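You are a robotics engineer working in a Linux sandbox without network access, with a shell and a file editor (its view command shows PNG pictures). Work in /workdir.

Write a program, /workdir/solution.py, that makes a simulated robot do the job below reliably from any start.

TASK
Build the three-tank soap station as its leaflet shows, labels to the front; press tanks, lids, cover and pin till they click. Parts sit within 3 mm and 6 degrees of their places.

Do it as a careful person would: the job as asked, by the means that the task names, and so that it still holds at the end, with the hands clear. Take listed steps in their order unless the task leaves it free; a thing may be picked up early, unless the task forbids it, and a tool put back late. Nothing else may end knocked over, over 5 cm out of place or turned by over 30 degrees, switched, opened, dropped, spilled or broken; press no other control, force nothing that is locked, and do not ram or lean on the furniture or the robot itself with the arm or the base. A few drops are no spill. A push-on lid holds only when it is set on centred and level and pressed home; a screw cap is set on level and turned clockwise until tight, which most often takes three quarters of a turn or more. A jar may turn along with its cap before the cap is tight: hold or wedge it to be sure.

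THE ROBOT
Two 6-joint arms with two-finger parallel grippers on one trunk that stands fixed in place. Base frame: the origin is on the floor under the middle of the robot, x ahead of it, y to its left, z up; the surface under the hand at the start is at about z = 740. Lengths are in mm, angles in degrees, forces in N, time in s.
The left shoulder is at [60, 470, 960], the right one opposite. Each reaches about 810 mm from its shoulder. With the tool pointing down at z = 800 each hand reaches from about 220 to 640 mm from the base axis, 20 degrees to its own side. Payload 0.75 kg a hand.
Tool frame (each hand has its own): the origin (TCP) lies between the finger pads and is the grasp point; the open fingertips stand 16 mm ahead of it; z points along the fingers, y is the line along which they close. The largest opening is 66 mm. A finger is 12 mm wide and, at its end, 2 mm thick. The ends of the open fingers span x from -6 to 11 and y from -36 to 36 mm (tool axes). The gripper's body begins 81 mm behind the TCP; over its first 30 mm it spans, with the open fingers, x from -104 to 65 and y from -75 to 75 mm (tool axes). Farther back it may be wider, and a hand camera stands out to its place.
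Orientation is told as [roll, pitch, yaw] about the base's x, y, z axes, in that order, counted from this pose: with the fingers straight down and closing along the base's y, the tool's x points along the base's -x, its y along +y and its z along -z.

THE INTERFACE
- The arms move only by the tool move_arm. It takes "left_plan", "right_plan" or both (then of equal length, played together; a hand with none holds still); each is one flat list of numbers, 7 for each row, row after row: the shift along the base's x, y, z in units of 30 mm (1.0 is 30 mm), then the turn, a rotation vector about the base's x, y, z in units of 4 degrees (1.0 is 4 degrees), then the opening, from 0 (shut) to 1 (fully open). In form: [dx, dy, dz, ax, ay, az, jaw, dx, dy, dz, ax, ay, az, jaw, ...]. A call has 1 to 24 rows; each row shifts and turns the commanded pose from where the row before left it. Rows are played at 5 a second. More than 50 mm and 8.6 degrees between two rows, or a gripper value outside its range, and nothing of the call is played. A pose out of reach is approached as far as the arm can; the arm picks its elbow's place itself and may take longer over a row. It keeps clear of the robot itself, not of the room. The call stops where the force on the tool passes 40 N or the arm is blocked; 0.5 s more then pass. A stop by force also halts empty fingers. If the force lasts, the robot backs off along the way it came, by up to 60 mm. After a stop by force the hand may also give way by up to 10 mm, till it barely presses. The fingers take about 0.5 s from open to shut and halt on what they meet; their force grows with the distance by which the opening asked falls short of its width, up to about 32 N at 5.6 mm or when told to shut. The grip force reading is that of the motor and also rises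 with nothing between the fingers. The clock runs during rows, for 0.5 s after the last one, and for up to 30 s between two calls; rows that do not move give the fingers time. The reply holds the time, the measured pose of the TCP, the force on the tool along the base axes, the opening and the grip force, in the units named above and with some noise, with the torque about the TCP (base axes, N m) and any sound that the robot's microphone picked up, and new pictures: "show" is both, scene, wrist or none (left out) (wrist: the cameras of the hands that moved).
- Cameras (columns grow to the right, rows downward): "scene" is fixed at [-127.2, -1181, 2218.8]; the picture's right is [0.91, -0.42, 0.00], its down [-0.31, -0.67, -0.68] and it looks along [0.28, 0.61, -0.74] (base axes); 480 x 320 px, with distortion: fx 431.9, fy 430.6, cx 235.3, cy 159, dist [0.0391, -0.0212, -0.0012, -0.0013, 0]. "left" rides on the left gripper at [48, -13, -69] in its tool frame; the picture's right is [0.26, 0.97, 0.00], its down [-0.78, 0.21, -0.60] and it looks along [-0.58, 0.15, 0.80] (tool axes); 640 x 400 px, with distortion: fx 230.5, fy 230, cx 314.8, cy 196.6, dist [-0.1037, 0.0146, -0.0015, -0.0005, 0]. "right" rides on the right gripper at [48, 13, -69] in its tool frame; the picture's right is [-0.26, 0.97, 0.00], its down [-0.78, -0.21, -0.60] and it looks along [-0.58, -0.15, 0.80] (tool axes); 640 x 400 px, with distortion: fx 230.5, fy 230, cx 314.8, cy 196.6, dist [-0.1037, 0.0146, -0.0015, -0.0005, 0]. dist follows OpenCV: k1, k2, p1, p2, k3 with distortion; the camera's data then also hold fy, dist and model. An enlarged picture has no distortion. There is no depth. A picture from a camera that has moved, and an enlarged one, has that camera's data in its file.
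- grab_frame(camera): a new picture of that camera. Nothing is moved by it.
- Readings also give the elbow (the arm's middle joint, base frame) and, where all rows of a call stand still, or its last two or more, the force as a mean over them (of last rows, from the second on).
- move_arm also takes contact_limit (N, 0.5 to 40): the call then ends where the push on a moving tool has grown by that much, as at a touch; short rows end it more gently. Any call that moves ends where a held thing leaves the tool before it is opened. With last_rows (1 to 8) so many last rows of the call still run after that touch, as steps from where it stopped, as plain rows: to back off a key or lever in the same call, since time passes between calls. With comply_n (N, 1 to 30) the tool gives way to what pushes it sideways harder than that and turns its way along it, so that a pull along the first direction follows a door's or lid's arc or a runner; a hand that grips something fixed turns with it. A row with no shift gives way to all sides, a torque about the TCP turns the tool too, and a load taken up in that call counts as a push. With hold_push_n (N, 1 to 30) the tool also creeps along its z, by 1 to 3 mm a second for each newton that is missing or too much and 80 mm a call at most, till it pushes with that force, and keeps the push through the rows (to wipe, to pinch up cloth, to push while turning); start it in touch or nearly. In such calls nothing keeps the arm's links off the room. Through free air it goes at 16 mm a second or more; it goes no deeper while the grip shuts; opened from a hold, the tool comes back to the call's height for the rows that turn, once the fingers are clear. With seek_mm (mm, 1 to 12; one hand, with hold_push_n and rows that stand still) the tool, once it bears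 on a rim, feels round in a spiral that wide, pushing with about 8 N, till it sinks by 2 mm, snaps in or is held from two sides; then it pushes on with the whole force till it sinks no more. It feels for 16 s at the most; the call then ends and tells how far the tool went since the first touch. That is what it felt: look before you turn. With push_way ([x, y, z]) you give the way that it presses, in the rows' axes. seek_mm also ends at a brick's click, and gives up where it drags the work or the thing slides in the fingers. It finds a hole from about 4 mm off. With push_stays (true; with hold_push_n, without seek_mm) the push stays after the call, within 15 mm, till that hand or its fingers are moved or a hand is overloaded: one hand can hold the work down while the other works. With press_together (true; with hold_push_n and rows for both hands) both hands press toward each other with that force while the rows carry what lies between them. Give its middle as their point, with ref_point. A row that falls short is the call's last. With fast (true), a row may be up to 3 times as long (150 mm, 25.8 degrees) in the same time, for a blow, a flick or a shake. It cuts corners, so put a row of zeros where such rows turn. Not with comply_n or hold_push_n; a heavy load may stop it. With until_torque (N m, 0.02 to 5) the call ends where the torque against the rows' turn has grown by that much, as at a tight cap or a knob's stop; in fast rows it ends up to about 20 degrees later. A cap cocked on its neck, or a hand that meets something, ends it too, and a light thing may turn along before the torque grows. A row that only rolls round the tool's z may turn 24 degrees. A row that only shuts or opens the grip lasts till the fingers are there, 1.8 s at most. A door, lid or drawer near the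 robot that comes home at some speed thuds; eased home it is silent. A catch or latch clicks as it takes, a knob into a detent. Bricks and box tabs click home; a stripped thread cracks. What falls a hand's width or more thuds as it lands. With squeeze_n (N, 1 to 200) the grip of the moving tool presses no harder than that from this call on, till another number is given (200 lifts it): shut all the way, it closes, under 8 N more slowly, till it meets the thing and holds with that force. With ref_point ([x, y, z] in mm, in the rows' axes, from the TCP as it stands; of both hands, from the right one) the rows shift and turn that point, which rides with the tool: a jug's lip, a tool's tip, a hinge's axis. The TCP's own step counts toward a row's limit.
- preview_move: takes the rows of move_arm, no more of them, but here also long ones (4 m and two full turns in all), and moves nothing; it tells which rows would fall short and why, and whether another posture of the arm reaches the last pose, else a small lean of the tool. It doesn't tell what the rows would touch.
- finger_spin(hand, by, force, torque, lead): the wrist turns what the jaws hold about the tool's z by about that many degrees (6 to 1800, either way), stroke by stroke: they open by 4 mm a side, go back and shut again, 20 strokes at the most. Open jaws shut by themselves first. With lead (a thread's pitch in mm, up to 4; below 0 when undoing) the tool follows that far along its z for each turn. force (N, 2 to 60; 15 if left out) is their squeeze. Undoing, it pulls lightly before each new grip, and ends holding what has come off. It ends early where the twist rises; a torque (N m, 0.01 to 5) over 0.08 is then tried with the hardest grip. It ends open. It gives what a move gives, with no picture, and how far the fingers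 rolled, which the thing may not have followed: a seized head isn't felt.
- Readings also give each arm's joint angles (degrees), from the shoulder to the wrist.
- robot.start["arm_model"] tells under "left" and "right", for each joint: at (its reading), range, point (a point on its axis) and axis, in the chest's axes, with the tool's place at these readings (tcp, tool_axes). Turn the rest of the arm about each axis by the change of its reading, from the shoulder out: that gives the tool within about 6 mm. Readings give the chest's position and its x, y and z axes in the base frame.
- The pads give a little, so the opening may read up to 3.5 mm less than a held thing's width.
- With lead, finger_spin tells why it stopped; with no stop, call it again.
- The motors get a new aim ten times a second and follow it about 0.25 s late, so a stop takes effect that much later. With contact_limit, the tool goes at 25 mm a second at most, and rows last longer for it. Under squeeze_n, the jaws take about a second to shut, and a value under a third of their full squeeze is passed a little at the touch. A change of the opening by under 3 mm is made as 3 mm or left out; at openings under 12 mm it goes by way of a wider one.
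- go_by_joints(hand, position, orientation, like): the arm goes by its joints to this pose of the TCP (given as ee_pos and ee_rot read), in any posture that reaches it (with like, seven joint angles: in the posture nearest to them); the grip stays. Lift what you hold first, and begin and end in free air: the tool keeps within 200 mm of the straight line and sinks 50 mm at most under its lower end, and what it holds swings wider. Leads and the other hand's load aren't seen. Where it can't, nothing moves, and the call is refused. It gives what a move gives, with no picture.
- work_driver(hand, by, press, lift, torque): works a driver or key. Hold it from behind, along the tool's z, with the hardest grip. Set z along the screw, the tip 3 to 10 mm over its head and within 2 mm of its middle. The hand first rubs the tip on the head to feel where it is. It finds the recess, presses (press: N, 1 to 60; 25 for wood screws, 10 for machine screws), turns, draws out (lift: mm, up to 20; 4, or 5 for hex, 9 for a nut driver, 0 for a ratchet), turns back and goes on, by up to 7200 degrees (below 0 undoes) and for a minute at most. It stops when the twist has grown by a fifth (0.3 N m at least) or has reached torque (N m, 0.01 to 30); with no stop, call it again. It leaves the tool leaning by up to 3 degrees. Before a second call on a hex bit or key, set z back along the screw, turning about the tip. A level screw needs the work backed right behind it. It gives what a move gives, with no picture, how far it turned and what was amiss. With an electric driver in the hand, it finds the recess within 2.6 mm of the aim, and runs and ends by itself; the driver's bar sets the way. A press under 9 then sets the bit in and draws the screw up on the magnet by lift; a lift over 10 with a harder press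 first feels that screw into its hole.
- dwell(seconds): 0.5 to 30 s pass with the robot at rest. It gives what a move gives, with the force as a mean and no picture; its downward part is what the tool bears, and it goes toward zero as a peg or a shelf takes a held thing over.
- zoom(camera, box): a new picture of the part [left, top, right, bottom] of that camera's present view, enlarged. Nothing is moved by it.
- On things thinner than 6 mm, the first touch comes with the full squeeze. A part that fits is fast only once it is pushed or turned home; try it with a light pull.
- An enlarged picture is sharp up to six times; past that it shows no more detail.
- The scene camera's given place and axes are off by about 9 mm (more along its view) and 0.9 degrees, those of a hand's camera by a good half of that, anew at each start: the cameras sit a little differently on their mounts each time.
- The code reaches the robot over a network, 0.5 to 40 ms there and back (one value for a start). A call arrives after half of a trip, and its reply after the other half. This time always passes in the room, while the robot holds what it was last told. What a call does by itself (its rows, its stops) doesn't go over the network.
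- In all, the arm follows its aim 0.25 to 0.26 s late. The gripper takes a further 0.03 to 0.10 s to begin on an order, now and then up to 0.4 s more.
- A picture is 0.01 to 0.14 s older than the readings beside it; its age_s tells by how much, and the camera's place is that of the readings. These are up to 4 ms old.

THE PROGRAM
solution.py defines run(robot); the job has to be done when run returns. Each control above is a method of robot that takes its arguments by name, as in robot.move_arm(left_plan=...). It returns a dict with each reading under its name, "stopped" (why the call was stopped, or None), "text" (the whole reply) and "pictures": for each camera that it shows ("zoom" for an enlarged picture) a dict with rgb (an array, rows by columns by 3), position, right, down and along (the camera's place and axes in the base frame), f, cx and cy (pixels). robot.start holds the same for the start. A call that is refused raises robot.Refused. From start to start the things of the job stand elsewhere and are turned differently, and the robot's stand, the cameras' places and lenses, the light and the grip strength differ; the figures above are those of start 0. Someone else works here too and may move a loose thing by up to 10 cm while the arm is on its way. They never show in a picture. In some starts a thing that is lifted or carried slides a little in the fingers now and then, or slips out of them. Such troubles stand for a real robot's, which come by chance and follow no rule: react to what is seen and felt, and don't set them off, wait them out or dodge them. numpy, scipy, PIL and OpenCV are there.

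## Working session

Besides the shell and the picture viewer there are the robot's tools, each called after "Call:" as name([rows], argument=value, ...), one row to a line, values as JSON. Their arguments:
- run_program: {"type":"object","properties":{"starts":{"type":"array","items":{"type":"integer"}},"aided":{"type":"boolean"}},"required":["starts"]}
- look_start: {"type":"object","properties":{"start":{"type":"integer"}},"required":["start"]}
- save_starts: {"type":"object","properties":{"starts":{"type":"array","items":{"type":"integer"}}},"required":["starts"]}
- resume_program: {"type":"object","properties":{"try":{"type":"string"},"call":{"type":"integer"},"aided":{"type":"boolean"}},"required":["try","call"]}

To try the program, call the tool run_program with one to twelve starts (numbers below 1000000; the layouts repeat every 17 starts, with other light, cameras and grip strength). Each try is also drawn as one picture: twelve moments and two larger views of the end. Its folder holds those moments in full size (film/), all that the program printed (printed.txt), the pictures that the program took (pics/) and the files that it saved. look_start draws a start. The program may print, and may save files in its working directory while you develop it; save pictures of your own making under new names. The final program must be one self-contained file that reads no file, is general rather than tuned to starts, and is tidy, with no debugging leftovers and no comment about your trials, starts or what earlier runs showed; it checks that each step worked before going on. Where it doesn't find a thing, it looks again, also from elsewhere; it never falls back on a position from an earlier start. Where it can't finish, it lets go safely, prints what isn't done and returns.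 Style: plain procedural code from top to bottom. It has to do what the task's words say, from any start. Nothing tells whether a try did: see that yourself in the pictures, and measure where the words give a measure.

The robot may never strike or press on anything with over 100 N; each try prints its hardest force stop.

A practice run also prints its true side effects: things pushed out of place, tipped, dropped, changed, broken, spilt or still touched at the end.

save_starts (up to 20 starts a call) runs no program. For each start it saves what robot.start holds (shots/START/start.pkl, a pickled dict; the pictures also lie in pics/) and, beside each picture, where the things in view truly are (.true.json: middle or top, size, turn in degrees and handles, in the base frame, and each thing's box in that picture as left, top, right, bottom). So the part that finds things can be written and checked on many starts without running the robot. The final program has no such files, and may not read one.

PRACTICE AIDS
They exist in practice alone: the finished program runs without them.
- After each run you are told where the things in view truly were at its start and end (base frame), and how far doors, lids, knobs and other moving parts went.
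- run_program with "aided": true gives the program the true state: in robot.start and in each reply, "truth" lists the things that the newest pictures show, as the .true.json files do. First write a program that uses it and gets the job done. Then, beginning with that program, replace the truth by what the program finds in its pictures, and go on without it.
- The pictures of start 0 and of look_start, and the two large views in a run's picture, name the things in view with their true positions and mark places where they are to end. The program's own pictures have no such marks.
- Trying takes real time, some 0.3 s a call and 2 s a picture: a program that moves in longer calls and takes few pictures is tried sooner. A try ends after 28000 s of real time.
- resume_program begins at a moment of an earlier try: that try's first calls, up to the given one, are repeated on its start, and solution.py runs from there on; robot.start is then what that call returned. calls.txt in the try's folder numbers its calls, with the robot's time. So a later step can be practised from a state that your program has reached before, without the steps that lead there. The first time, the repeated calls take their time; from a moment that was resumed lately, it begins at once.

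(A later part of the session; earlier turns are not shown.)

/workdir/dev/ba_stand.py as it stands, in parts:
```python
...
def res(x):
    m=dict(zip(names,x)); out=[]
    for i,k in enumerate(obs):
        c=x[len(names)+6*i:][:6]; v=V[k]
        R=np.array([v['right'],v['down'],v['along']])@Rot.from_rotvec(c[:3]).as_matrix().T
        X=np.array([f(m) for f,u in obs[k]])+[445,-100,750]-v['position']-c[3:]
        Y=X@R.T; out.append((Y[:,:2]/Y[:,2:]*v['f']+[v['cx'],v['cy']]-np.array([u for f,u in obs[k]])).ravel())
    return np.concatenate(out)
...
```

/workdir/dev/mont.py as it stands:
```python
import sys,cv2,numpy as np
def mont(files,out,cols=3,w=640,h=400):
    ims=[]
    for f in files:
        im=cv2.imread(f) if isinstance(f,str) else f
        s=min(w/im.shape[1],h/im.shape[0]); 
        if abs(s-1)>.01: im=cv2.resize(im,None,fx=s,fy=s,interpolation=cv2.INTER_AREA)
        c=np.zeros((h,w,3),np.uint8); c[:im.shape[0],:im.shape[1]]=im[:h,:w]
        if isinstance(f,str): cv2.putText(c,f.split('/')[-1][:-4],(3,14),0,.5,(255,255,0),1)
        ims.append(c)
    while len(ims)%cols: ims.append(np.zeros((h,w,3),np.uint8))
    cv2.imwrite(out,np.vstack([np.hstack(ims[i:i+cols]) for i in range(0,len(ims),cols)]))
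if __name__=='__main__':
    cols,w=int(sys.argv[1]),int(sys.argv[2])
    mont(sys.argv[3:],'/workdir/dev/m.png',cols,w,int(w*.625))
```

View /workdir/dev/m.png

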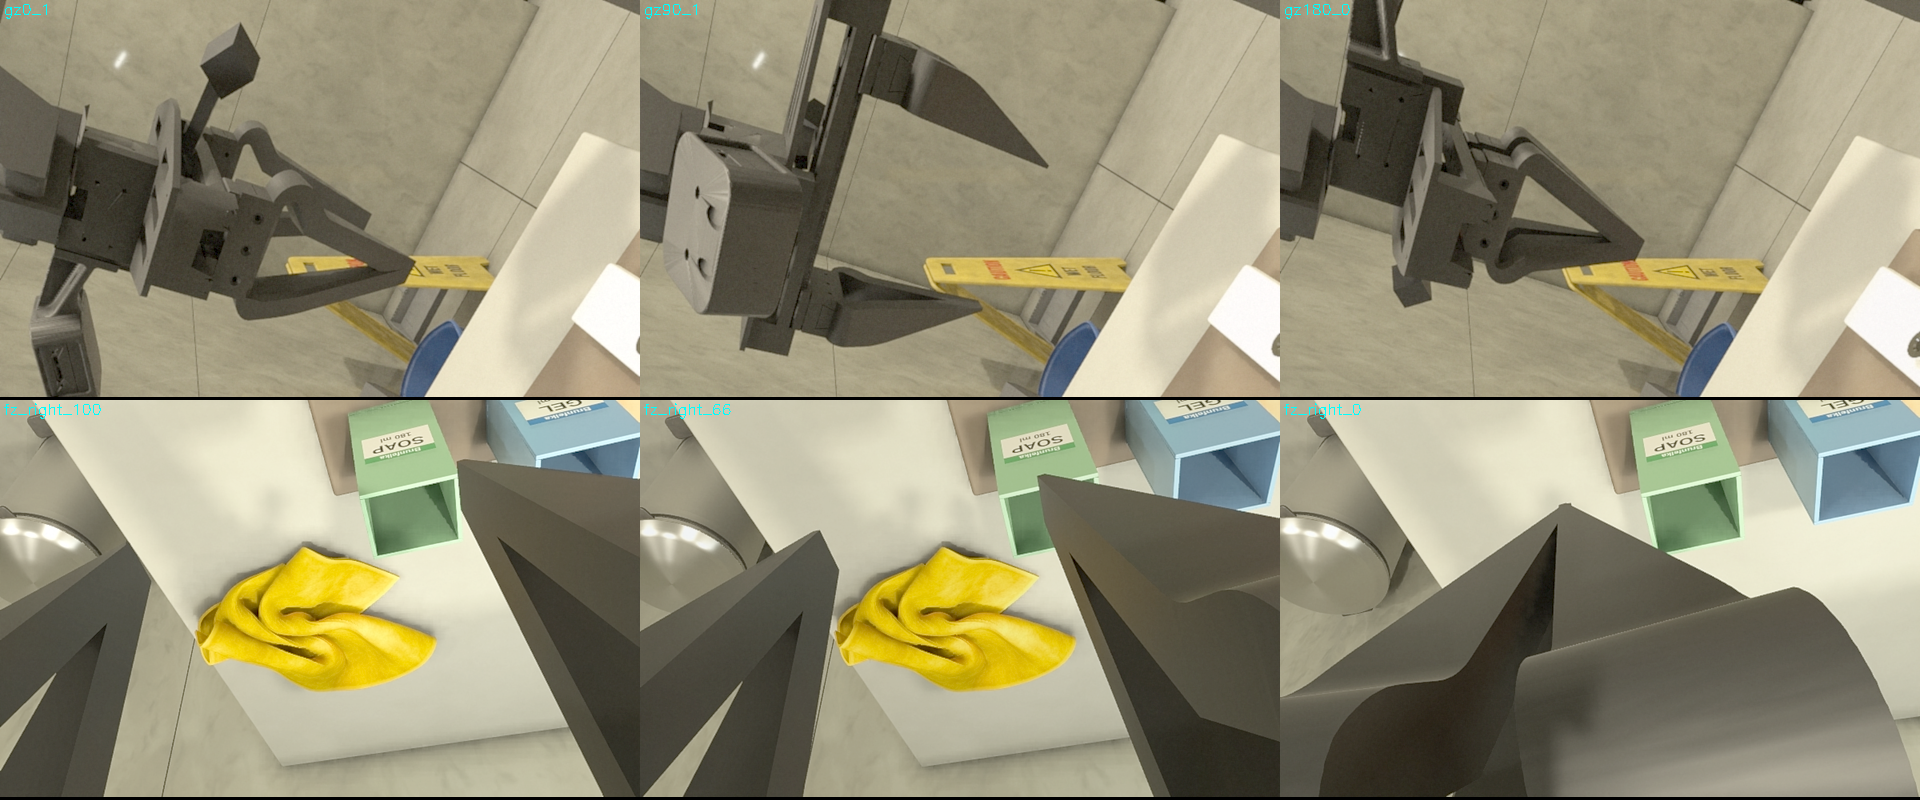

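```bash
mkdir -p /workdir/src; cd /workdir; cat > src/10_geom.py <<'E'
import itertools
from types import SimpleNamespace as Record

import cv2
import numpy as np
from scipy.optimize import least_squares
from scipy.spatial import ConvexHull
from scipy.spatial.transform import Rotation

# ----------------------------------------------------------------------------
# Rigid poses (4 x 4, mm) and small steps (3 shifts in mm, 3 turns in degrees)
# ----------------------------------------------------------------------------

DEG = np.pi / 180
EX, EY, EZ = np.eye(3)


def turn(axis, degrees):
    return cv2.Rodrigues(np.asarray(axis, float) * (degrees * DEG))[0]


def rotvec(R):
    return Rotation.from_matrix(R).as_rotvec() / DEG


def pose(position=(0, 0, 0), R=None):
    T = np.eye(4)
    T[:3, 3] = position
    if R is not None:
        T[:3, :3] = R
    return T


def inv(T):
    return pose(-T[:3, :3].T @ T[:3, 3], T[:3, :3].T)


def apply(T, points):
    return np.asarray(points, float) @ T[:3, :3].T + T[:3, 3]


def unit(v):
    return v / np.maximum(np.linalg.norm(v, axis=-1, keepdims=True), 1e-9)


def shifted(T, shift):
    return pose(T[:3, 3] + shift, T[:3, :3])


def stepped(T, step):
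    """T shifted, and turned about its own origin, in the axes of its parent frame."""
    return pose(T[:3, 3] + step[:3], turn(step[3:], 1) @ T[:3, :3])


def step_between(A, B):
    return np.r_[B[:3, 3] - A[:3, 3], rotvec(B[:3, :3] @ A[:3, :3].T)]


def gap(A, B):
    """Distance and angle between two poses."""
    step = step_between(A, B)
    return np.linalg.norm(step[:3]), np.linalg.norm(step[3:])


def tilt_of(T):
    return np.arccos(np.clip(T[2, 2], -1, 1)) / DEG


def information(*sigmas):
    return np.diag(1 / np.array(sigmas, float) ** 2)


# ----------------------------------------------------------------------------
# Shapes: unions of convex solids, with lines drawn on their faces
# ----------------------------------------------------------------------------

def solid(points, bevel=0.0):
    points = np.array(points, float)
    hull = ConvexHull(points)
    rounded = np.round(hull.equations * [1e3, 1e3, 1e3, 20]) + 0.0
    _, first, face = np.unique(rounded, axis=0, return_index=True, return_inverse=True)
    face, planes, edges = face.ravel(), hull.equations[first], []
    for i, neighbours in enumerate(hull.neighbors):
        for k, j in enumerate(neighbours):
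            n1, n2 = planes[face[i], :3], planes[face[j], :3]
            if i < j and n1 @ n2 < 0.9999:
                edges.append((*np.delete(hull.simplices[i], k), n1, n2))
    return Record(points=points, planes=planes, edges=edges, bevel=bevel)


def box(x0, x1, y0, y1, z0, z1, bevel=0.0):
    return solid(list(itertools.product((x0, x1), (y0, y1), (z0, z1))), bevel)


def circle(x, y, z, radius, n=20):
    a = np.arange(n) * 2 * np.pi / n
    return np.c_[x + radius * np.cos(a), y + radius * np.sin(a), np.full(n, float(z))]


def lathe(x, y, *profile):
    """A round solid from (radius, height) pairs."""
    return solid(np.vstack([circle(x, y, z, r) for r, z in profile]))


def rectangle(x0, x1, y0, y1, z):
    return [(x0, y0, z), (x1, y0, z), (x1, y1, z), (x0, y1, z)]


def outline(points, normal=EZ):
    """A closed line on a face, such as the rim of a hole or of a label."""
    n = len(points)
    edges = [(i, (i + 1) % n, np.array(normal, float), np.array(normal, float)) for i in range(n)]
    return Record(points=np.array(points, float), planes=None, edges=edges, bevel=0.0)


def depth_outside(planes, points):
    """For each point and solid, a lower bound of the distance (below zero inside)."""
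    flat = points @ planes.flat[:, :3].T + planes.flat[:, 3]
    return np.maximum.reduceat(flat, planes.starts, axis=-1)


def stack_planes(blocks):
    return Record(flat=np.vstack(blocks), starts=np.cumsum([0] + [len(b) for b in blocks[:-1]]))


def make_shape(parts, spacing):
    """Samples every edge of the parts that is not buried in, or flush with, another part."""
    solids = [p for p in parts if p.planes is not None]
    planes = stack_planes([p.planes for p in solids])
    corners, rows, offset = np.vstack([p.points for p in parts]), [], 0
    for part in parts:
        for a, b, n1, n2 in part.edges:
            n = max(1, round(np.linalg.norm(part.points[a] - part.points[b]) / spacing))
            drawn = part.planes is None
            rows += [(a + offset, b + offset, (k + 0.5) / n, *n1, *n2, part.bevel, drawn)
                     for k in range(n)]
        offset += len(part.points)
    rows = np.array(rows)
    a, b = corners[rows[:, 0].astype(int)], corners[rows[:, 1].astype(int)]
    points, n1, n2, drawn = a + (b - a) * rows[:, 2:3], rows[:, 3:6], rows[:, 6:9], rows[:, 10] > 0
    along1, along2 = unit(n2 - n1 * np.sum(n1 * n2, 1)[:, None]), unit(n1 - n2 * np.sum(n1 * n2, 1)[:, None])

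    def inside(p):
        return depth_outside(planes, p).min(1) < 0

    covered1, covered2 = inside(points + 0.1 * n1 - 0.2 * along1), inside(points + 0.1 * n2 - 0.2 * along2)
    beyond = inside(points + 0.1 * unit(n1 + n2))
    keep = drawn | ~((covered1 & covered2) | ((covered1 | covered2) & ~beyond))
    return Record(points=points[keep], tangent=unit(b - a)[keep], n1=n1[keep], n2=n2[keep],
                  bevel=rows[keep, 9], smooth=((np.sum(n1 * n2, 1) > 0.85) & ~drawn)[keep],
                  source=rows[keep, :3], corners=corners, solids=solids, planes=planes,
                  centre=(corners.min(0) + corners.max(0)) / 2,
                  radius=np.linalg.norm(np.ptp(corners, axis=0)) / 2)


def ray_hits(shape, start, ends, far=1.0):
    """Which lines from one point toward the ends pass through the shape."""
    flat, starts = shape.planes.flat, shape.planes.starts
    slope = (ends - start) @ flat[:, :3].T
    slope[np.abs(slope) < 1e-9] = 1e-9
    t = -(flat[:, :3] @ start + flat[:, 3]) / slope
    enter = np.maximum.reduceat(np.where(slope < 0, t, 0.0), starts, axis=1)
    leave = np.minimum.reduceat(np.where(slope > 0, t, far), starts, axis=1)
    return (enter < leave).any(1)
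E
cat > src/30_vision.py <<'E'


# ----------------------------------------------------------------------------
# Pictures, and fitting a shape's edges to them
# ----------------------------------------------------------------------------

def make_view(picture):
    """A pinhole view of a picture; T is the camera's pose as the robot reads it."""
    rgb, f = np.asarray(picture["rgb"]), picture["f"]
    K = np.array([[f, 0, picture["cx"]], [0, picture.get("fy", f), picture["cy"]], [0, 0, 1.0]])
    if picture.get("dist") is not None:
        maps = cv2.initUndistortRectifyMap(K, np.array(picture["dist"], float), None, K,
                                           rgb.shape[1::-1], cv2.CV_32FC1)
        rgb = cv2.remap(rgb, *maps, cv2.INTER_CUBIC, borderMode=cv2.BORDER_REPLICATE)
    u, _, vt = np.linalg.svd(np.array([picture["right"], picture["down"], picture["along"]]).T)
    return Record(rgb=rgb, K=K, T=pose(picture["position"], u @ vt), size=np.array(rgb.shape[1::-1]), cache={})


def project(view, points):
    p = (points - view.T[:3, 3]) @ view.T[:3, :3]
    return p[..., :2] / np.maximum(p[..., 2:], 1.0) * view.K[[0, 1], [0, 1]] + view.K[:2, 2], p[..., 2]


def rays(view, pixels):
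    flat = (np.asarray(pixels, float) - view.K[:2, 2]) / view.K[[0, 1], [0, 1]]
    return np.concatenate([flat, np.ones_like(flat[..., :1])], -1) @ view.T[:3, :3].T


def in_picture(view, pixels, depth, margin=4):
    return (depth > 15) & np.all((pixels > margin) & (pixels < view.size - 1 - margin), -1)


def gradients(image, blur):
    image = cv2.GaussianBlur(image.astype(np.float32), (0, 0), blur)
    return [cv2.Sobel(image, cv2.CV_32F, *d, scale=1 / 8).reshape(*image.shape[:2], -1) for d in ((1, 0), (0, 1))]


def brightness_gradients(view):
    if "light" not in view.cache:
        view.cache["light"] = gradients(100 * np.log(view.rgb + np.float32(40)), 1.0)
    return view.cache["light"]


def visible_edges(shape, T, view, others=()):
    """The shape's edge samples that the view shows: where, which way, and whether on its outline."""
    eye = apply(inv(T), view.T[:3, 3])
    sight = unit(eye - shape.points)
    front1, front2 = np.sum(shape.n1 * sight, 1) > 0, np.sum(shape.n2 * sight, 1) > 0
    rim = front1 != front2
    index = np.flatnonzero((rim | (front1 & ~shape.smooth)) & in_picture(view, *project(view, apply(T, shape.points))))
    sight, rim, points, tangent = sight[index], rim[index], shape.points[index], shape.tangent[index]
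    n1, n2, bevel = shape.n1[index], shape.n2[index], shape.bevel[index, None]
    across = np.cross(tangent, sight)
    lengthwise = np.linalg.norm(across, axis=1) < 0.15
    across = unit(across) * np.where(np.sum(across * (n1 + n2), 1) < 0, -1, 1)[:, None]
    hidden = lengthwise | ray_hits(shape, eye, points + 0.5 * sight + 0.15 * unit(n1 + n2))
    outer = rim & ~ray_hits(shape, eye, points + 0.7 * across, far=9.0)
    points = points + bevel * (np.where(rim[:, None], across, unit(n1 + n2)) - n1 - n2)
    world = apply(T, points)
    for other, other_pose in others:
        back = inv(other_pose)
        hidden |= ray_hits(other, apply(back, view.T[:3, 3]), apply(back, world + 1.5 * sight @ T[:3, :3].T))
    keep = ~hidden
    world, across = world[keep], across[keep] @ T[:3, :3].T
    pixels, depth = project(view, world)
    way = unit(project(view, world + 0.1 * tangent[keep] @ T[:3, :3].T)[0] - pixels)
    normal = np.c_[-way[:, 1], way[:, 0]]
    normal *= np.where(np.sum(normal * (project(view, world + 0.1 * across)[0] - pixels), 1) < 0, -1, 1)[:, None]
    return Record(index=index[keep], points=points[keep], pixels=pixels, depth=depth, normal=normal,
                  outer=outer[keep], view=view)


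def sample_gradient(grads, edges, reach):
    """The gradient across and along each edge, on a line of pixels across it."""
    n, offsets = edges.normal[:, None], np.arange(-reach, reach + 1)[None, :, None]
    way = np.stack([-n[..., 1], n[..., 0]], -1)
    total = 0
    for side in (-1.5, 0, 1.5):
        at = (edges.pixels[:, None] + offsets * n + side * way).astype(np.float32)
        total = total + np.array([cv2.remap(g, at, None, cv2.INTER_LINEAR).reshape(*at.shape[:2], -1) for g in grads]) / 3
    return total[0] * n[..., :1] + total[1] * n[..., 1:], total[0] * way[..., :1] + total[1] * way[..., 1:]


def edge_candidates(edges, reach, colour, count=4):
    """The best few picture edges near each sample: offsets (px) and merits (0 to 1)."""
    across, along = sample_gradient(brightness_gradients(edges.view), edges, reach)
    strength = np.linalg.norm(across, axis=-1)
    merit = np.maximum(strength - 1.5 * np.linalg.norm(along, axis=-1) - 0.4, 0)
    merit = merit / (merit + 1.5)
    if colour:
        fall = -sample_gradient(colour_gradients(edges.view, colour), edges, reach)[0][..., 0]
        fall = np.maximum(fall, 0)
        merit = np.where(edges.outer[:, None], merit * (0.15 + fall / (fall + 0.04)), merit * 0.5)
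    left, middle, right = strength[:, :-2], strength[:, 1:-1], strength[:, 2:]
    merit = np.where((middle > left) & (middle >= right), merit[:, 1:-1], 0)
    offset = np.arange(1 - reach, reach) + np.clip(0.5 * (left - right) / np.minimum(left - 2 * middle + right, -1e-6), -.5, .5)
    best = np.argsort(-merit, axis=1)[:, :count]
    return np.take_along_axis(offset, best, 1), np.take_along_axis(merit, best, 1)


def pixel_slopes(edges, world, origin):
    """How each sample moves across its edge (px) with a step of the pose."""
    view = edges.view
    p = (world - view.T[:3, 3]) @ view.T[:3, :3]
    n = edges.normal * view.K[[0, 1], [0, 1]] / p[:, 2:]
    g = np.c_[n, -np.sum(n * p[:, :2], 1) / p[:, 2]] @ view.T[:3, :3].T
    return np.c_[g, np.cross(world - origin, g) * DEG]


def match_edges(edges, world, sigma):
    """Each sample's likeliest picture edge: its offset from the sample and a robust weight."""
    moved = np.sum((project(edges.view, world)[0] - edges.pixels) * edges.normal, 1)
    miss = edges.offsets - moved[:, None]
    weight = edges.merits / (1 + (miss / sigma) ** 2) ** 2
    best = np.argmax(weight, 1)[:, None]
    return np.take_along_axis(miss, best, 1)[:, 0], np.take_along_axis(weight, best, 1)[:, 0]


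def fit_pose(shape, T, views, prior, colour=None, others=(), reaches=(12, 6, 4), anchor=None):
    """Refines a pose on the views' edges, held toward the anchor by the prior's information."""
    anchor = T if anchor is None else anchor
    result = Record(T=T, info=np.zeros((6, 6)), score=0.0, count=0)
    for reach in reaches:
        sets = [e for e in (visible_edges(shape, T, v, others) for v in views) if len(e.index) > 3]
        count = sum(len(e.index) for e in sets)
        if count < 12:
            return result
        for edges in sets:
            edges.offsets, edges.merits = edge_candidates(edges, reach + 1, colour)
        for sigma in np.array([0.6, 0.45, 0.3, 0.25]) * reach:
            H, g, total = np.zeros((6, 6)), np.zeros(6), 0.0
            for edges in sets:
                world = apply(T, edges.points)
                miss, weight = match_edges(edges, world, sigma)
                J = pixel_slopes(edges, world, T[:3, 3])
                share = weight * min(1.0, 60 / len(weight)) / max(0.5, sigma / 3) ** 2
                H, g, total = H + J.T @ (J * share[:, None]), g + J.T @ (share * miss), total + weight.sum()
            T = stepped(T, np.linalg.solve(H + prior, g + prior @ step_between(T, anchor)))
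    return Record(T=T, info=H, score=total / count, count=count)
E
cat > dev/lib.py <<'E'
import glob,pickle,sys,os,json,time
for _f in sorted(glob.glob('/workdir/src/*.py')): exec(compile(open(_f).read(),_f,'exec'),globals())
sys.path.insert(0,'/workdir/dev')
from mont import mont
np.set_printoptions(precision=2,suppress=True,linewidth=170)
def load(f): return pickle.load(open(f,'rb'))
def draw(view,items,scale=1,others=(),gamma=1):
    im=cv2.resize(view.rgb[:,:,::-1],None,fx=scale,fy=scale,interpolation=cv2.INTER_CUBIC).copy()
    if gamma!=1: im=(255*(im/255.)**gamma).astype(np.uint8)
    for shape,T in items:
        e=visible_edges(shape,T,view,others)
        for p,o in zip(e.pixels,e.outer):
            cv2.circle(im,tuple(np.round(((p+.5)*scale-.5)*16).astype(int)),16,(255,0,255) if o else (255,255,0),-1,cv2.LINE_AA,4)
    return im
def fit_model(fn,P,free,obs,spacing=2,reaches=(12,8,5,4,3),colour=None,prior=None,verbose=True):
    """obs: list of dict(T=pose, views=[...], others=[], prior=6x6, colour); refines P[free] and the poses."""
    P=dict(P); P0=dict(P)
    for o in obs: o.setdefault('T0',o['T'])
    for reach in reaches:
        shape=make_shape(fn(Record(**P)),spacing)
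        D=[]
        for k in free:
            Q=dict(P); Q[k]+=.01
            c=(np.vstack([p.points for p in fn(Record(**Q))])-shape.corners)/.01
            s=shape.source; D.append(c[s[:,0].astype(int)]*(1-s[:,2:])+c[s[:,1].astype(int)]*s[:,2:])
        D=np.array(D).reshape(len(free),len(shape.points),3); dp=np.zeros(len(free)); n=len(free)
        sets=[]
        for i,o in enumerate(obs):
            for v in o['views']:
                off=getattr(v,'off',np.eye(4))
                e=visible_edges(shape,o['T']@off,v,o.get('others',()))
                if len(e.index)>3:
                    e.offsets,e.merits=edge_candidates(e,reach+1,o.get('colour',colour)); sets.append((i,e,off))
        for sigma in np.array([.6,.45,.3,.25,.25])*reach:
            N=n+6*len(obs); H=np.zeros((N,N)); g=np.zeros(N); tot=np.zeros((len(obs),2))
            for i,e,off in sets:
                T=obs[i]['T']; w=apply(T@off,e.points+np.einsum('k,kni->ni',dp,D[:,e.index]))
                miss,wt=match_edges(e,w,sigma); Jp=pixel_slopes(e,w,T[:3,3])
                J=np.c_[np.einsum('kni,ni->nk',D[:,e.index],Jp[:,:3]@(T@off)[:3,:3]),Jp]; ix=np.r_[np.arange(n),n+6*i+np.arange(6)]
                H[np.ix_(ix,ix)]+=J.T@(J*wt[:,None]); g[ix]+=J.T@(wt*miss); tot[i]+=wt.sum(),len(wt)
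            for i,o in enumerate(obs):
                pr=o.get('prior',information(10,10,10,5,5,5)); ix=n+6*i+np.arange(6)
                H[np.ix_(ix,ix)]+=pr; g[ix]+=pr@step_between(o['T'],o['T0'])
            H[np.arange(n),np.arange(n)]+=.5; g[:n]+=.5*(np.array([P0[k]-P[k] for k in free])-dp)
            x=np.linalg.solve(H,g); dp+=x[:n]
            for i,o in enumerate(obs): o['T']=stepped(o['T'],x[n+6*i:][:6])
        for k,d in zip(free,dp): P[k]+=d
    sd=np.sqrt(np.diag(np.linalg.inv(H)))
    if verbose: print(', '.join('%s=%.2f%s'%(k,P[k],'?' if s>.3 else '') for k,s in zip(free,sd))); print('scores',tot[:,0]/np.maximum(tot[:,1],1))
    return P,make_shape(fn(Record(**P)),spacing)
E
cat > dev/fit_stand.py <<'E'
exec(open('/workdir/dev/lib.py').read())
P=dict(hb=10,yi=94,xp0=-22,xp1=31,zs=78,xs0=-32.4,xs1=31,zb=62,xh=4.5,p=60,xa=-28.5,xb=-22.7,hw=15.7,zseam=186,dx0=-10,dx1=19,dz=97.5,dw=3.3,dsh=89.5,rf0=-18.5,rf1=-13.6,rb0=23,rb1=27.3,rz=81.8,st0=32.4,st1=39,sty=93,stz=19.2,rh=10.4,rp=4.7,xph=4.5,yph=101,xb0=-40)
def fn(m):
    parts=[box(m.xb0,40,-108,108,0,m.hb,.8),box(m.st0,m.st1,-m.sty,m.sty,m.hb,m.stz,.5),box(m.xs0,m.xs1,-m.yi,m.yi,m.zb,m.zs),box(m.rf0,m.rf1,-m.yi,m.yi,m.zs,m.rz),box(m.rb0,m.rb1,-m.yi,m.yi,m.zs,m.rz)]
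    for s in(-1,1): parts+=[box(m.xp0,m.xp1,s*m.yi,s*108,m.hb,200,.3),outline(circle(m.xph,s*m.yph,200,m.rp))]
    for i in(-1,0,1): parts+=[outline(circle(m.xh,i*m.p,m.zs,m.rh)),outline(rectangle(m.xa,m.xb,i*m.p-m.hw,i*m.p+m.hw,m.zs))]
    for i in(-1.5,-.5,.5,1.5): parts.append(solid([(x,i*m.p+y,z) for x in(m.dx0,m.dx1) for y,z in((-m.dw,m.zs),(m.dw,m.zs),(-m.dw,m.dsh),(m.dw,m.dsh),(0,m.dz))]))
    return parts
corr=load('dev/s_corr.pkl'); obs=[]
for k,c in corr.items():
    vs=[make_view(p) for p in load('runs/007_start11/%s_mos.pkl'%k)]
    R=turn(c[:3]/DEG,1); C=vs[0].T[:3,3]
    T=pose(C)@pose(R=R.T)@pose(-C-c[3:])@pose([445,-100,750])
    obs.append(dict(T=T,views=vs,k=k))
P,shape=fit_model(fn,P,[k for k in P if k!='zseam'],obs,spacing=1.5,reaches=(8,6,5,4,3))
pickle.dump({o['k']:o['T'] for o in obs},open('dev/s_T.pkl','wb'))
mont([draw(make_view(load('runs/007_start11/%s_V.pkl'%o['k'])),[(shape,o['T'])])[100:1100] for o in obs[1:4:2]],'dev/m.png',2,1000,667)
E
python3 dev/fit_stand.py
```

```text
hb=10.52, yi=94.02, xp0=-21.81?, xp1=31.28?, zs=77.90, xs0=-32.60?, xs1=31.57?, zb=62.50, xh=4.49?, p=60.04, xa=-28.63?, xb=-22.55?, hw=15.57, dx0=-10.51?, dx1=19.53?, dz=97.90, dw=3.37, dsh=89.84, rf0=-18.47?, rf1=-13.61?, rb0=22.54?, rb1=27.37?, rz=81.78, st0=31.20?, st1=39.19?, sty=93.23, stz=19.71, rh=10.40, rp=4.44, xph=5.20?, yph=100.89, xb0=-39.81?
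scores [0.55 0.5  0.5  0.46]
```

View /workdir/dev/m.png

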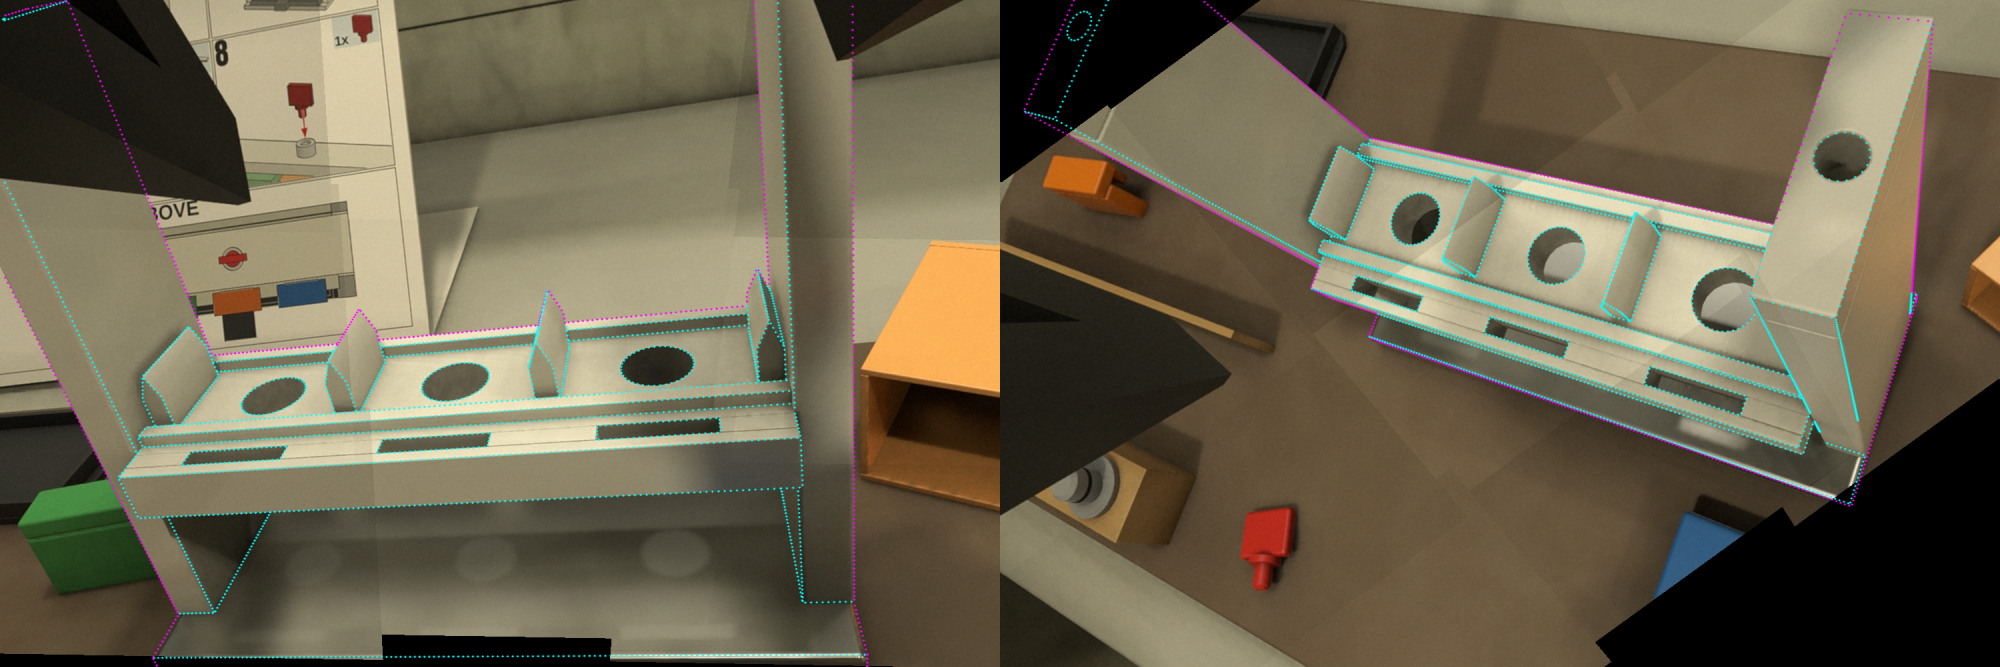

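```bash
cd /workdir; cat > dev/fit_finger0.py <<'E'
exec(open('/workdir/dev/lib.py').read())
R0=np.diag([-1.,1,-1])
def tool(r,h): return pose(r[h+'_ee_pos'],Rotation.from_euler('xyz',r[h+'_ee_rot'],degrees=True).as_matrix()@R0)
def V(n):
    p=load('runs/008_start7/%s.pkl'%n); v=make_view(p); v.T=inv(tool(p['read'],p['hand']))@v.T; v.w=p['read'][p['hand']+'_width']; return v
a,b,c=V('fz_right_100'),V('fz_right_66'),V('fz_right_33')
def tri(obs):
    A=np.zeros((3,3)); B=np.zeros(3)
    for v,s,u in obs:
        d=unit(rays(v,u)); o=v.T[:3,3]-[0,s*v.w/2,0]; M=np.eye(3)-np.outer(d,d); A+=M; B+=M@o
    return np.linalg.solve(A,B)
print('tip +x',tri([(a,-1,(133,143)),(b,-1,(181,130)),(a,1,(458,61)),(b,1,(398,76))]))
print('tip -x',tri([(a,-1,(150,177)),(b,-1,(198,168)),(a,1,(462,110)),(b,1,(404,122))]))
print('apex',tri([(a,-1,(106,224)),(b,-1,(161,211))]),tri([(a,1,(499,137)),(b,1,(431,154))]))
ims=[]
for n in('f_right_100','f_right_66','f_right_33','f_right_0'):
    v=V(n); im=(255*(v.rgb[:,:,::-1]/255.)**.5).astype(np.uint8)[100:]; ims.append(cv2.resize(im,None,fx=1.5,fy=1.5,interpolation=cv2.INTER_CUBIC))
mont(ims,'dev/m.png',2,960,450)
E
python3 dev/fit_finger0.py
```

```text
tip +x [ 8.59 -4.46 17.59]
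tip -x [-0.71 -4.8  17.21]
apex [ 2.49 -6.73 -0.7 ] [ 2.11 -2.4  -0.15]
```

View /workdir/dev/m.png

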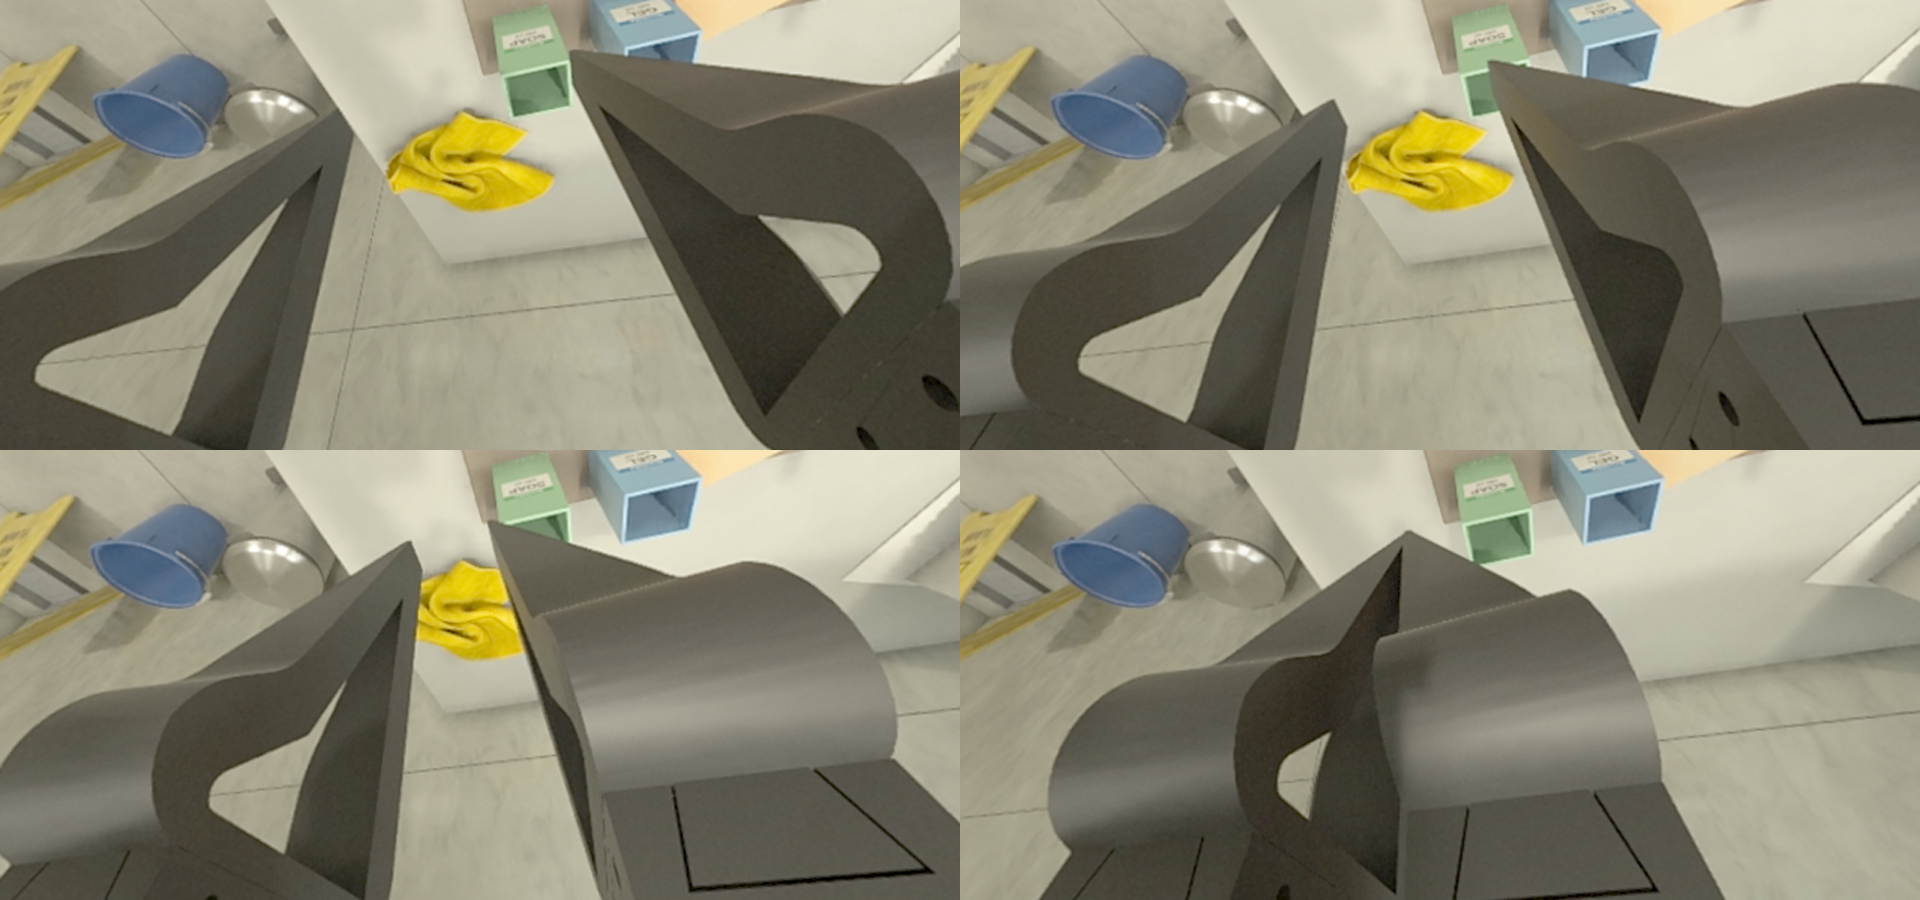

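```bash
cd /workdir; cat > /tmp/t.py <<'E'
exec(open('/workdir/dev/fit_finger0.py').read().split("print('tip +x'")[0])
F={k:V('f_right_%d'%k) for k in(100,66,33,0)}
def t(name,obs):
    for k in F: F[k].T[1,3]+=4.6
    o=[(F[k],s,(u/1.5,v/1.5+100)) for k,s,u,v in obs]
    X=[tri([x for x in o if x[1]==s]) for s in(-1,1) if sum(x[1]==s for x in o)>1]
    for k in F: F[k].T[1,3]-=4.6
    print(name,*X)
t('knee',[(100,1,724,130),(66,1,630,148),(100,-1,150,247),(66,-1,216,232),(33,-1,290,217),(0,-1,372,201)])
t('holecorner',[(100,1,741,212),(66,1,641,231),(100,-1,177,306),(66,-1,240,296),(33,-1,307,286),(0,-1,370,281)])
t('holebottom',[(100,1,765,414),(66,1,678,421),(33,-1,363,449),(0,-1,436,441)])
t('bumptop outer',[(66,1,900,84),(33,1,748,112),(0,1,610,140)])
t('bumpbase outer',[(33,1,892,310),(0,1,700,333)])
t('bumpbase inner',[(66,1,762,323),(33,1,603,343),(0,1,444,360)])
t('rect a',[(66,1,844,314),(33,1,672,337),(0,1,508,358)])
t('rect b',[(33,1,932,422),(0,1,697,441)])
t('junction',[(100,1,855,92),(66,1,790,108),(33,1,682,128),(0,1,578,147)])
t('rear',[(100,1,740,412),(66,1,672,440)])
E
python3 /tmp/t.py
```

```text
knee [ 22.02  -2.62 -40.06] [ 18.46   7.4  -35.35]
holecorner [  9.19  -8.04 -41.32] [ 12.75   5.84 -43.23]
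holebottom [ -9.03  -3.18 -56.  ] [-15.15   7.33 -54.22]
bumptop outer [ 28.18  24.33 -44.98]
bumpbase outer [ 22.12  25.53 -58.8 ]
bumpbase inner [ 21.31   7.99 -58.36]
rect a [ 21.13  12.74 -58.45]
rect b [ 22.16  22.74 -64.13]
junction [ 19.03  24.16 -34.12]
rear [-19.59   6.18 -53.96]
```

```bash
cd /workdir; cat > dev/fit_finger.py <<'E'
exec(open('/workdir/dev/fit_finger0.py').read().split("a,b,c=V")[0])
P=dict(xt0=-2,xt1=7.3,zt=16,y0=0,tt=1,sl=.115,xk=17.5,zk=-36.5,yo=24,xr=-21,xc=19,zc=-51.5,rc=9,yb=25,xb=21,xa=1,za=-2,xh=11,zh=-44,xq=-16,zq=-56)
def finger(m,s):
    yi=lambda z:m.y0+m.sl*(m.zt-z)
    w=[(x,y,m.zt) for x in(m.xt0,m.xt1) for y in(m.y0,m.y0+m.tt)]+[(m.xk,yi(m.zk),m.zk),(m.xk,m.yo,m.zk),(m.xr,yi(-55),-55),(m.xr,m.yo,-55),(-14,m.yo,m.zk),(m.xk,yi(-55),-55),(m.xk,m.yo,-55)]
    b=[(m.xc+m.rc*np.cos(a),y,m.zc+m.rc*np.sin(a)) for a in np.arange(16)*np.pi/8 for y in(yi(m.zc+m.rc*np.sin(a)),m.yb)]
    M=np.array([1,s,1])
    return [solid(np.array(w)*M),solid(np.array(b)*M),box(-15,m.xb,s*yi(-57),s*m.yb,-81,-55),outline(np.array([(x,yi(z),z) for x,z in((m.xa,m.za),(m.xh,m.zh),(m.xq,m.zq))])*M,(0,-s,0))]
def mirror(v):
    # mirrored picture: the -y finger becomes the +y finger
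    M=np.diag([1.,-1,1,1]); F=np.diag([-1.,1,1,1]); K=v.K.copy(); K[0,2]=v.size[0]-1-K[0,2]
    return Record(rgb=v.rgb[:,::-1].copy(),K=K,T=M@v.T@F,size=v.size,cache={},w=v.w)
if __name__=='__main__':
  obs=[]
  for h,t in(('right',(1.3,-4.6,1.5)),('left',(0,0,0))):
    vs=[V('%s_%s_%d'%(k,h,j)) for k in('f','fz') for j in(100,66,33)]
    best=None
    for t in itertools.product((-6,-3,0,3,6),repeat=3):
        for v in vs: v.off=pose([0,v.w/2,0])
        sh=make_shape(finger(Record(**P),1),3); sm=make_shape(finger(Record(**P),-1),3); sc=0
        for v in vs[:1]:
            for s,S in((1,sh),(-1,sm)):
                e=visible_edges(S,pose(t)@pose([0,s*v.w/2,0]),v); o,m=edge_candidates(e,8,None); sc+=(m/(1+(o/4)**2)).max(1)[e.outer].mean()
        if best is None or sc>best[0]: best=sc,t
    print(best)
    for s in(1,-1):
        T=pose(np.array(best[1])*[1,s,1]); W=vs if s==1 else [mirror(v) for v in vs]
        for v in W: v.off=pose([0,v.w/2,0])
        obs.append(dict(T=T,views=W,prior=information(5,5,5,.4,.4,.4)))
  P,shape=fit_model(lambda m:finger(m,1),P,[k for k in P if k not in('zt','xt0','y0')],obs,spacing=1,reaches=(20,14,10,8,6,4,4))
  for o in obs: print(step_between(np.eye(4),o['T']))
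  pickle.dump(P,open('dev/finger.pkl','wb'))
  mont([draw(v,[(shape,o['T']@v.off)],gamma=.5) for o in obs[:3] for v in (o['views'][0],o['views'][2],o['views'][4])],'dev/m.png',3,640,400)
E
python3 dev/fit_finger.py
```

```text
(np.float64(1.222510051101687), (3, -6, 0))
(np.float64(0.9450743474426937), (6, -6, 6))
xt1=8.06, tt=1.67, sl=0.10, xk=18.62, zk=-37.35?, yo=25.29, xr=-27.71, xc=18.39, zc=-49.53, rc=8.94, yb=25.71, xb=19.53, xa=1.83, za=-1.40, xh=10.19, zh=-43.69, xq=-15.64, zq=-49.21
scores [0.53 0.47 0.55 0.5 ]
[ 1.63 -4.7   0.21  0.92  0.18  0.36]
[ 1.26  4.65  0.3  -0.01  0.3  -0.42]
[ 7.72 -6.57  1.83  0.66  0.31 -0.1 ]
[8.02 6.58 1.76 0.2  0.22 0.21]
```

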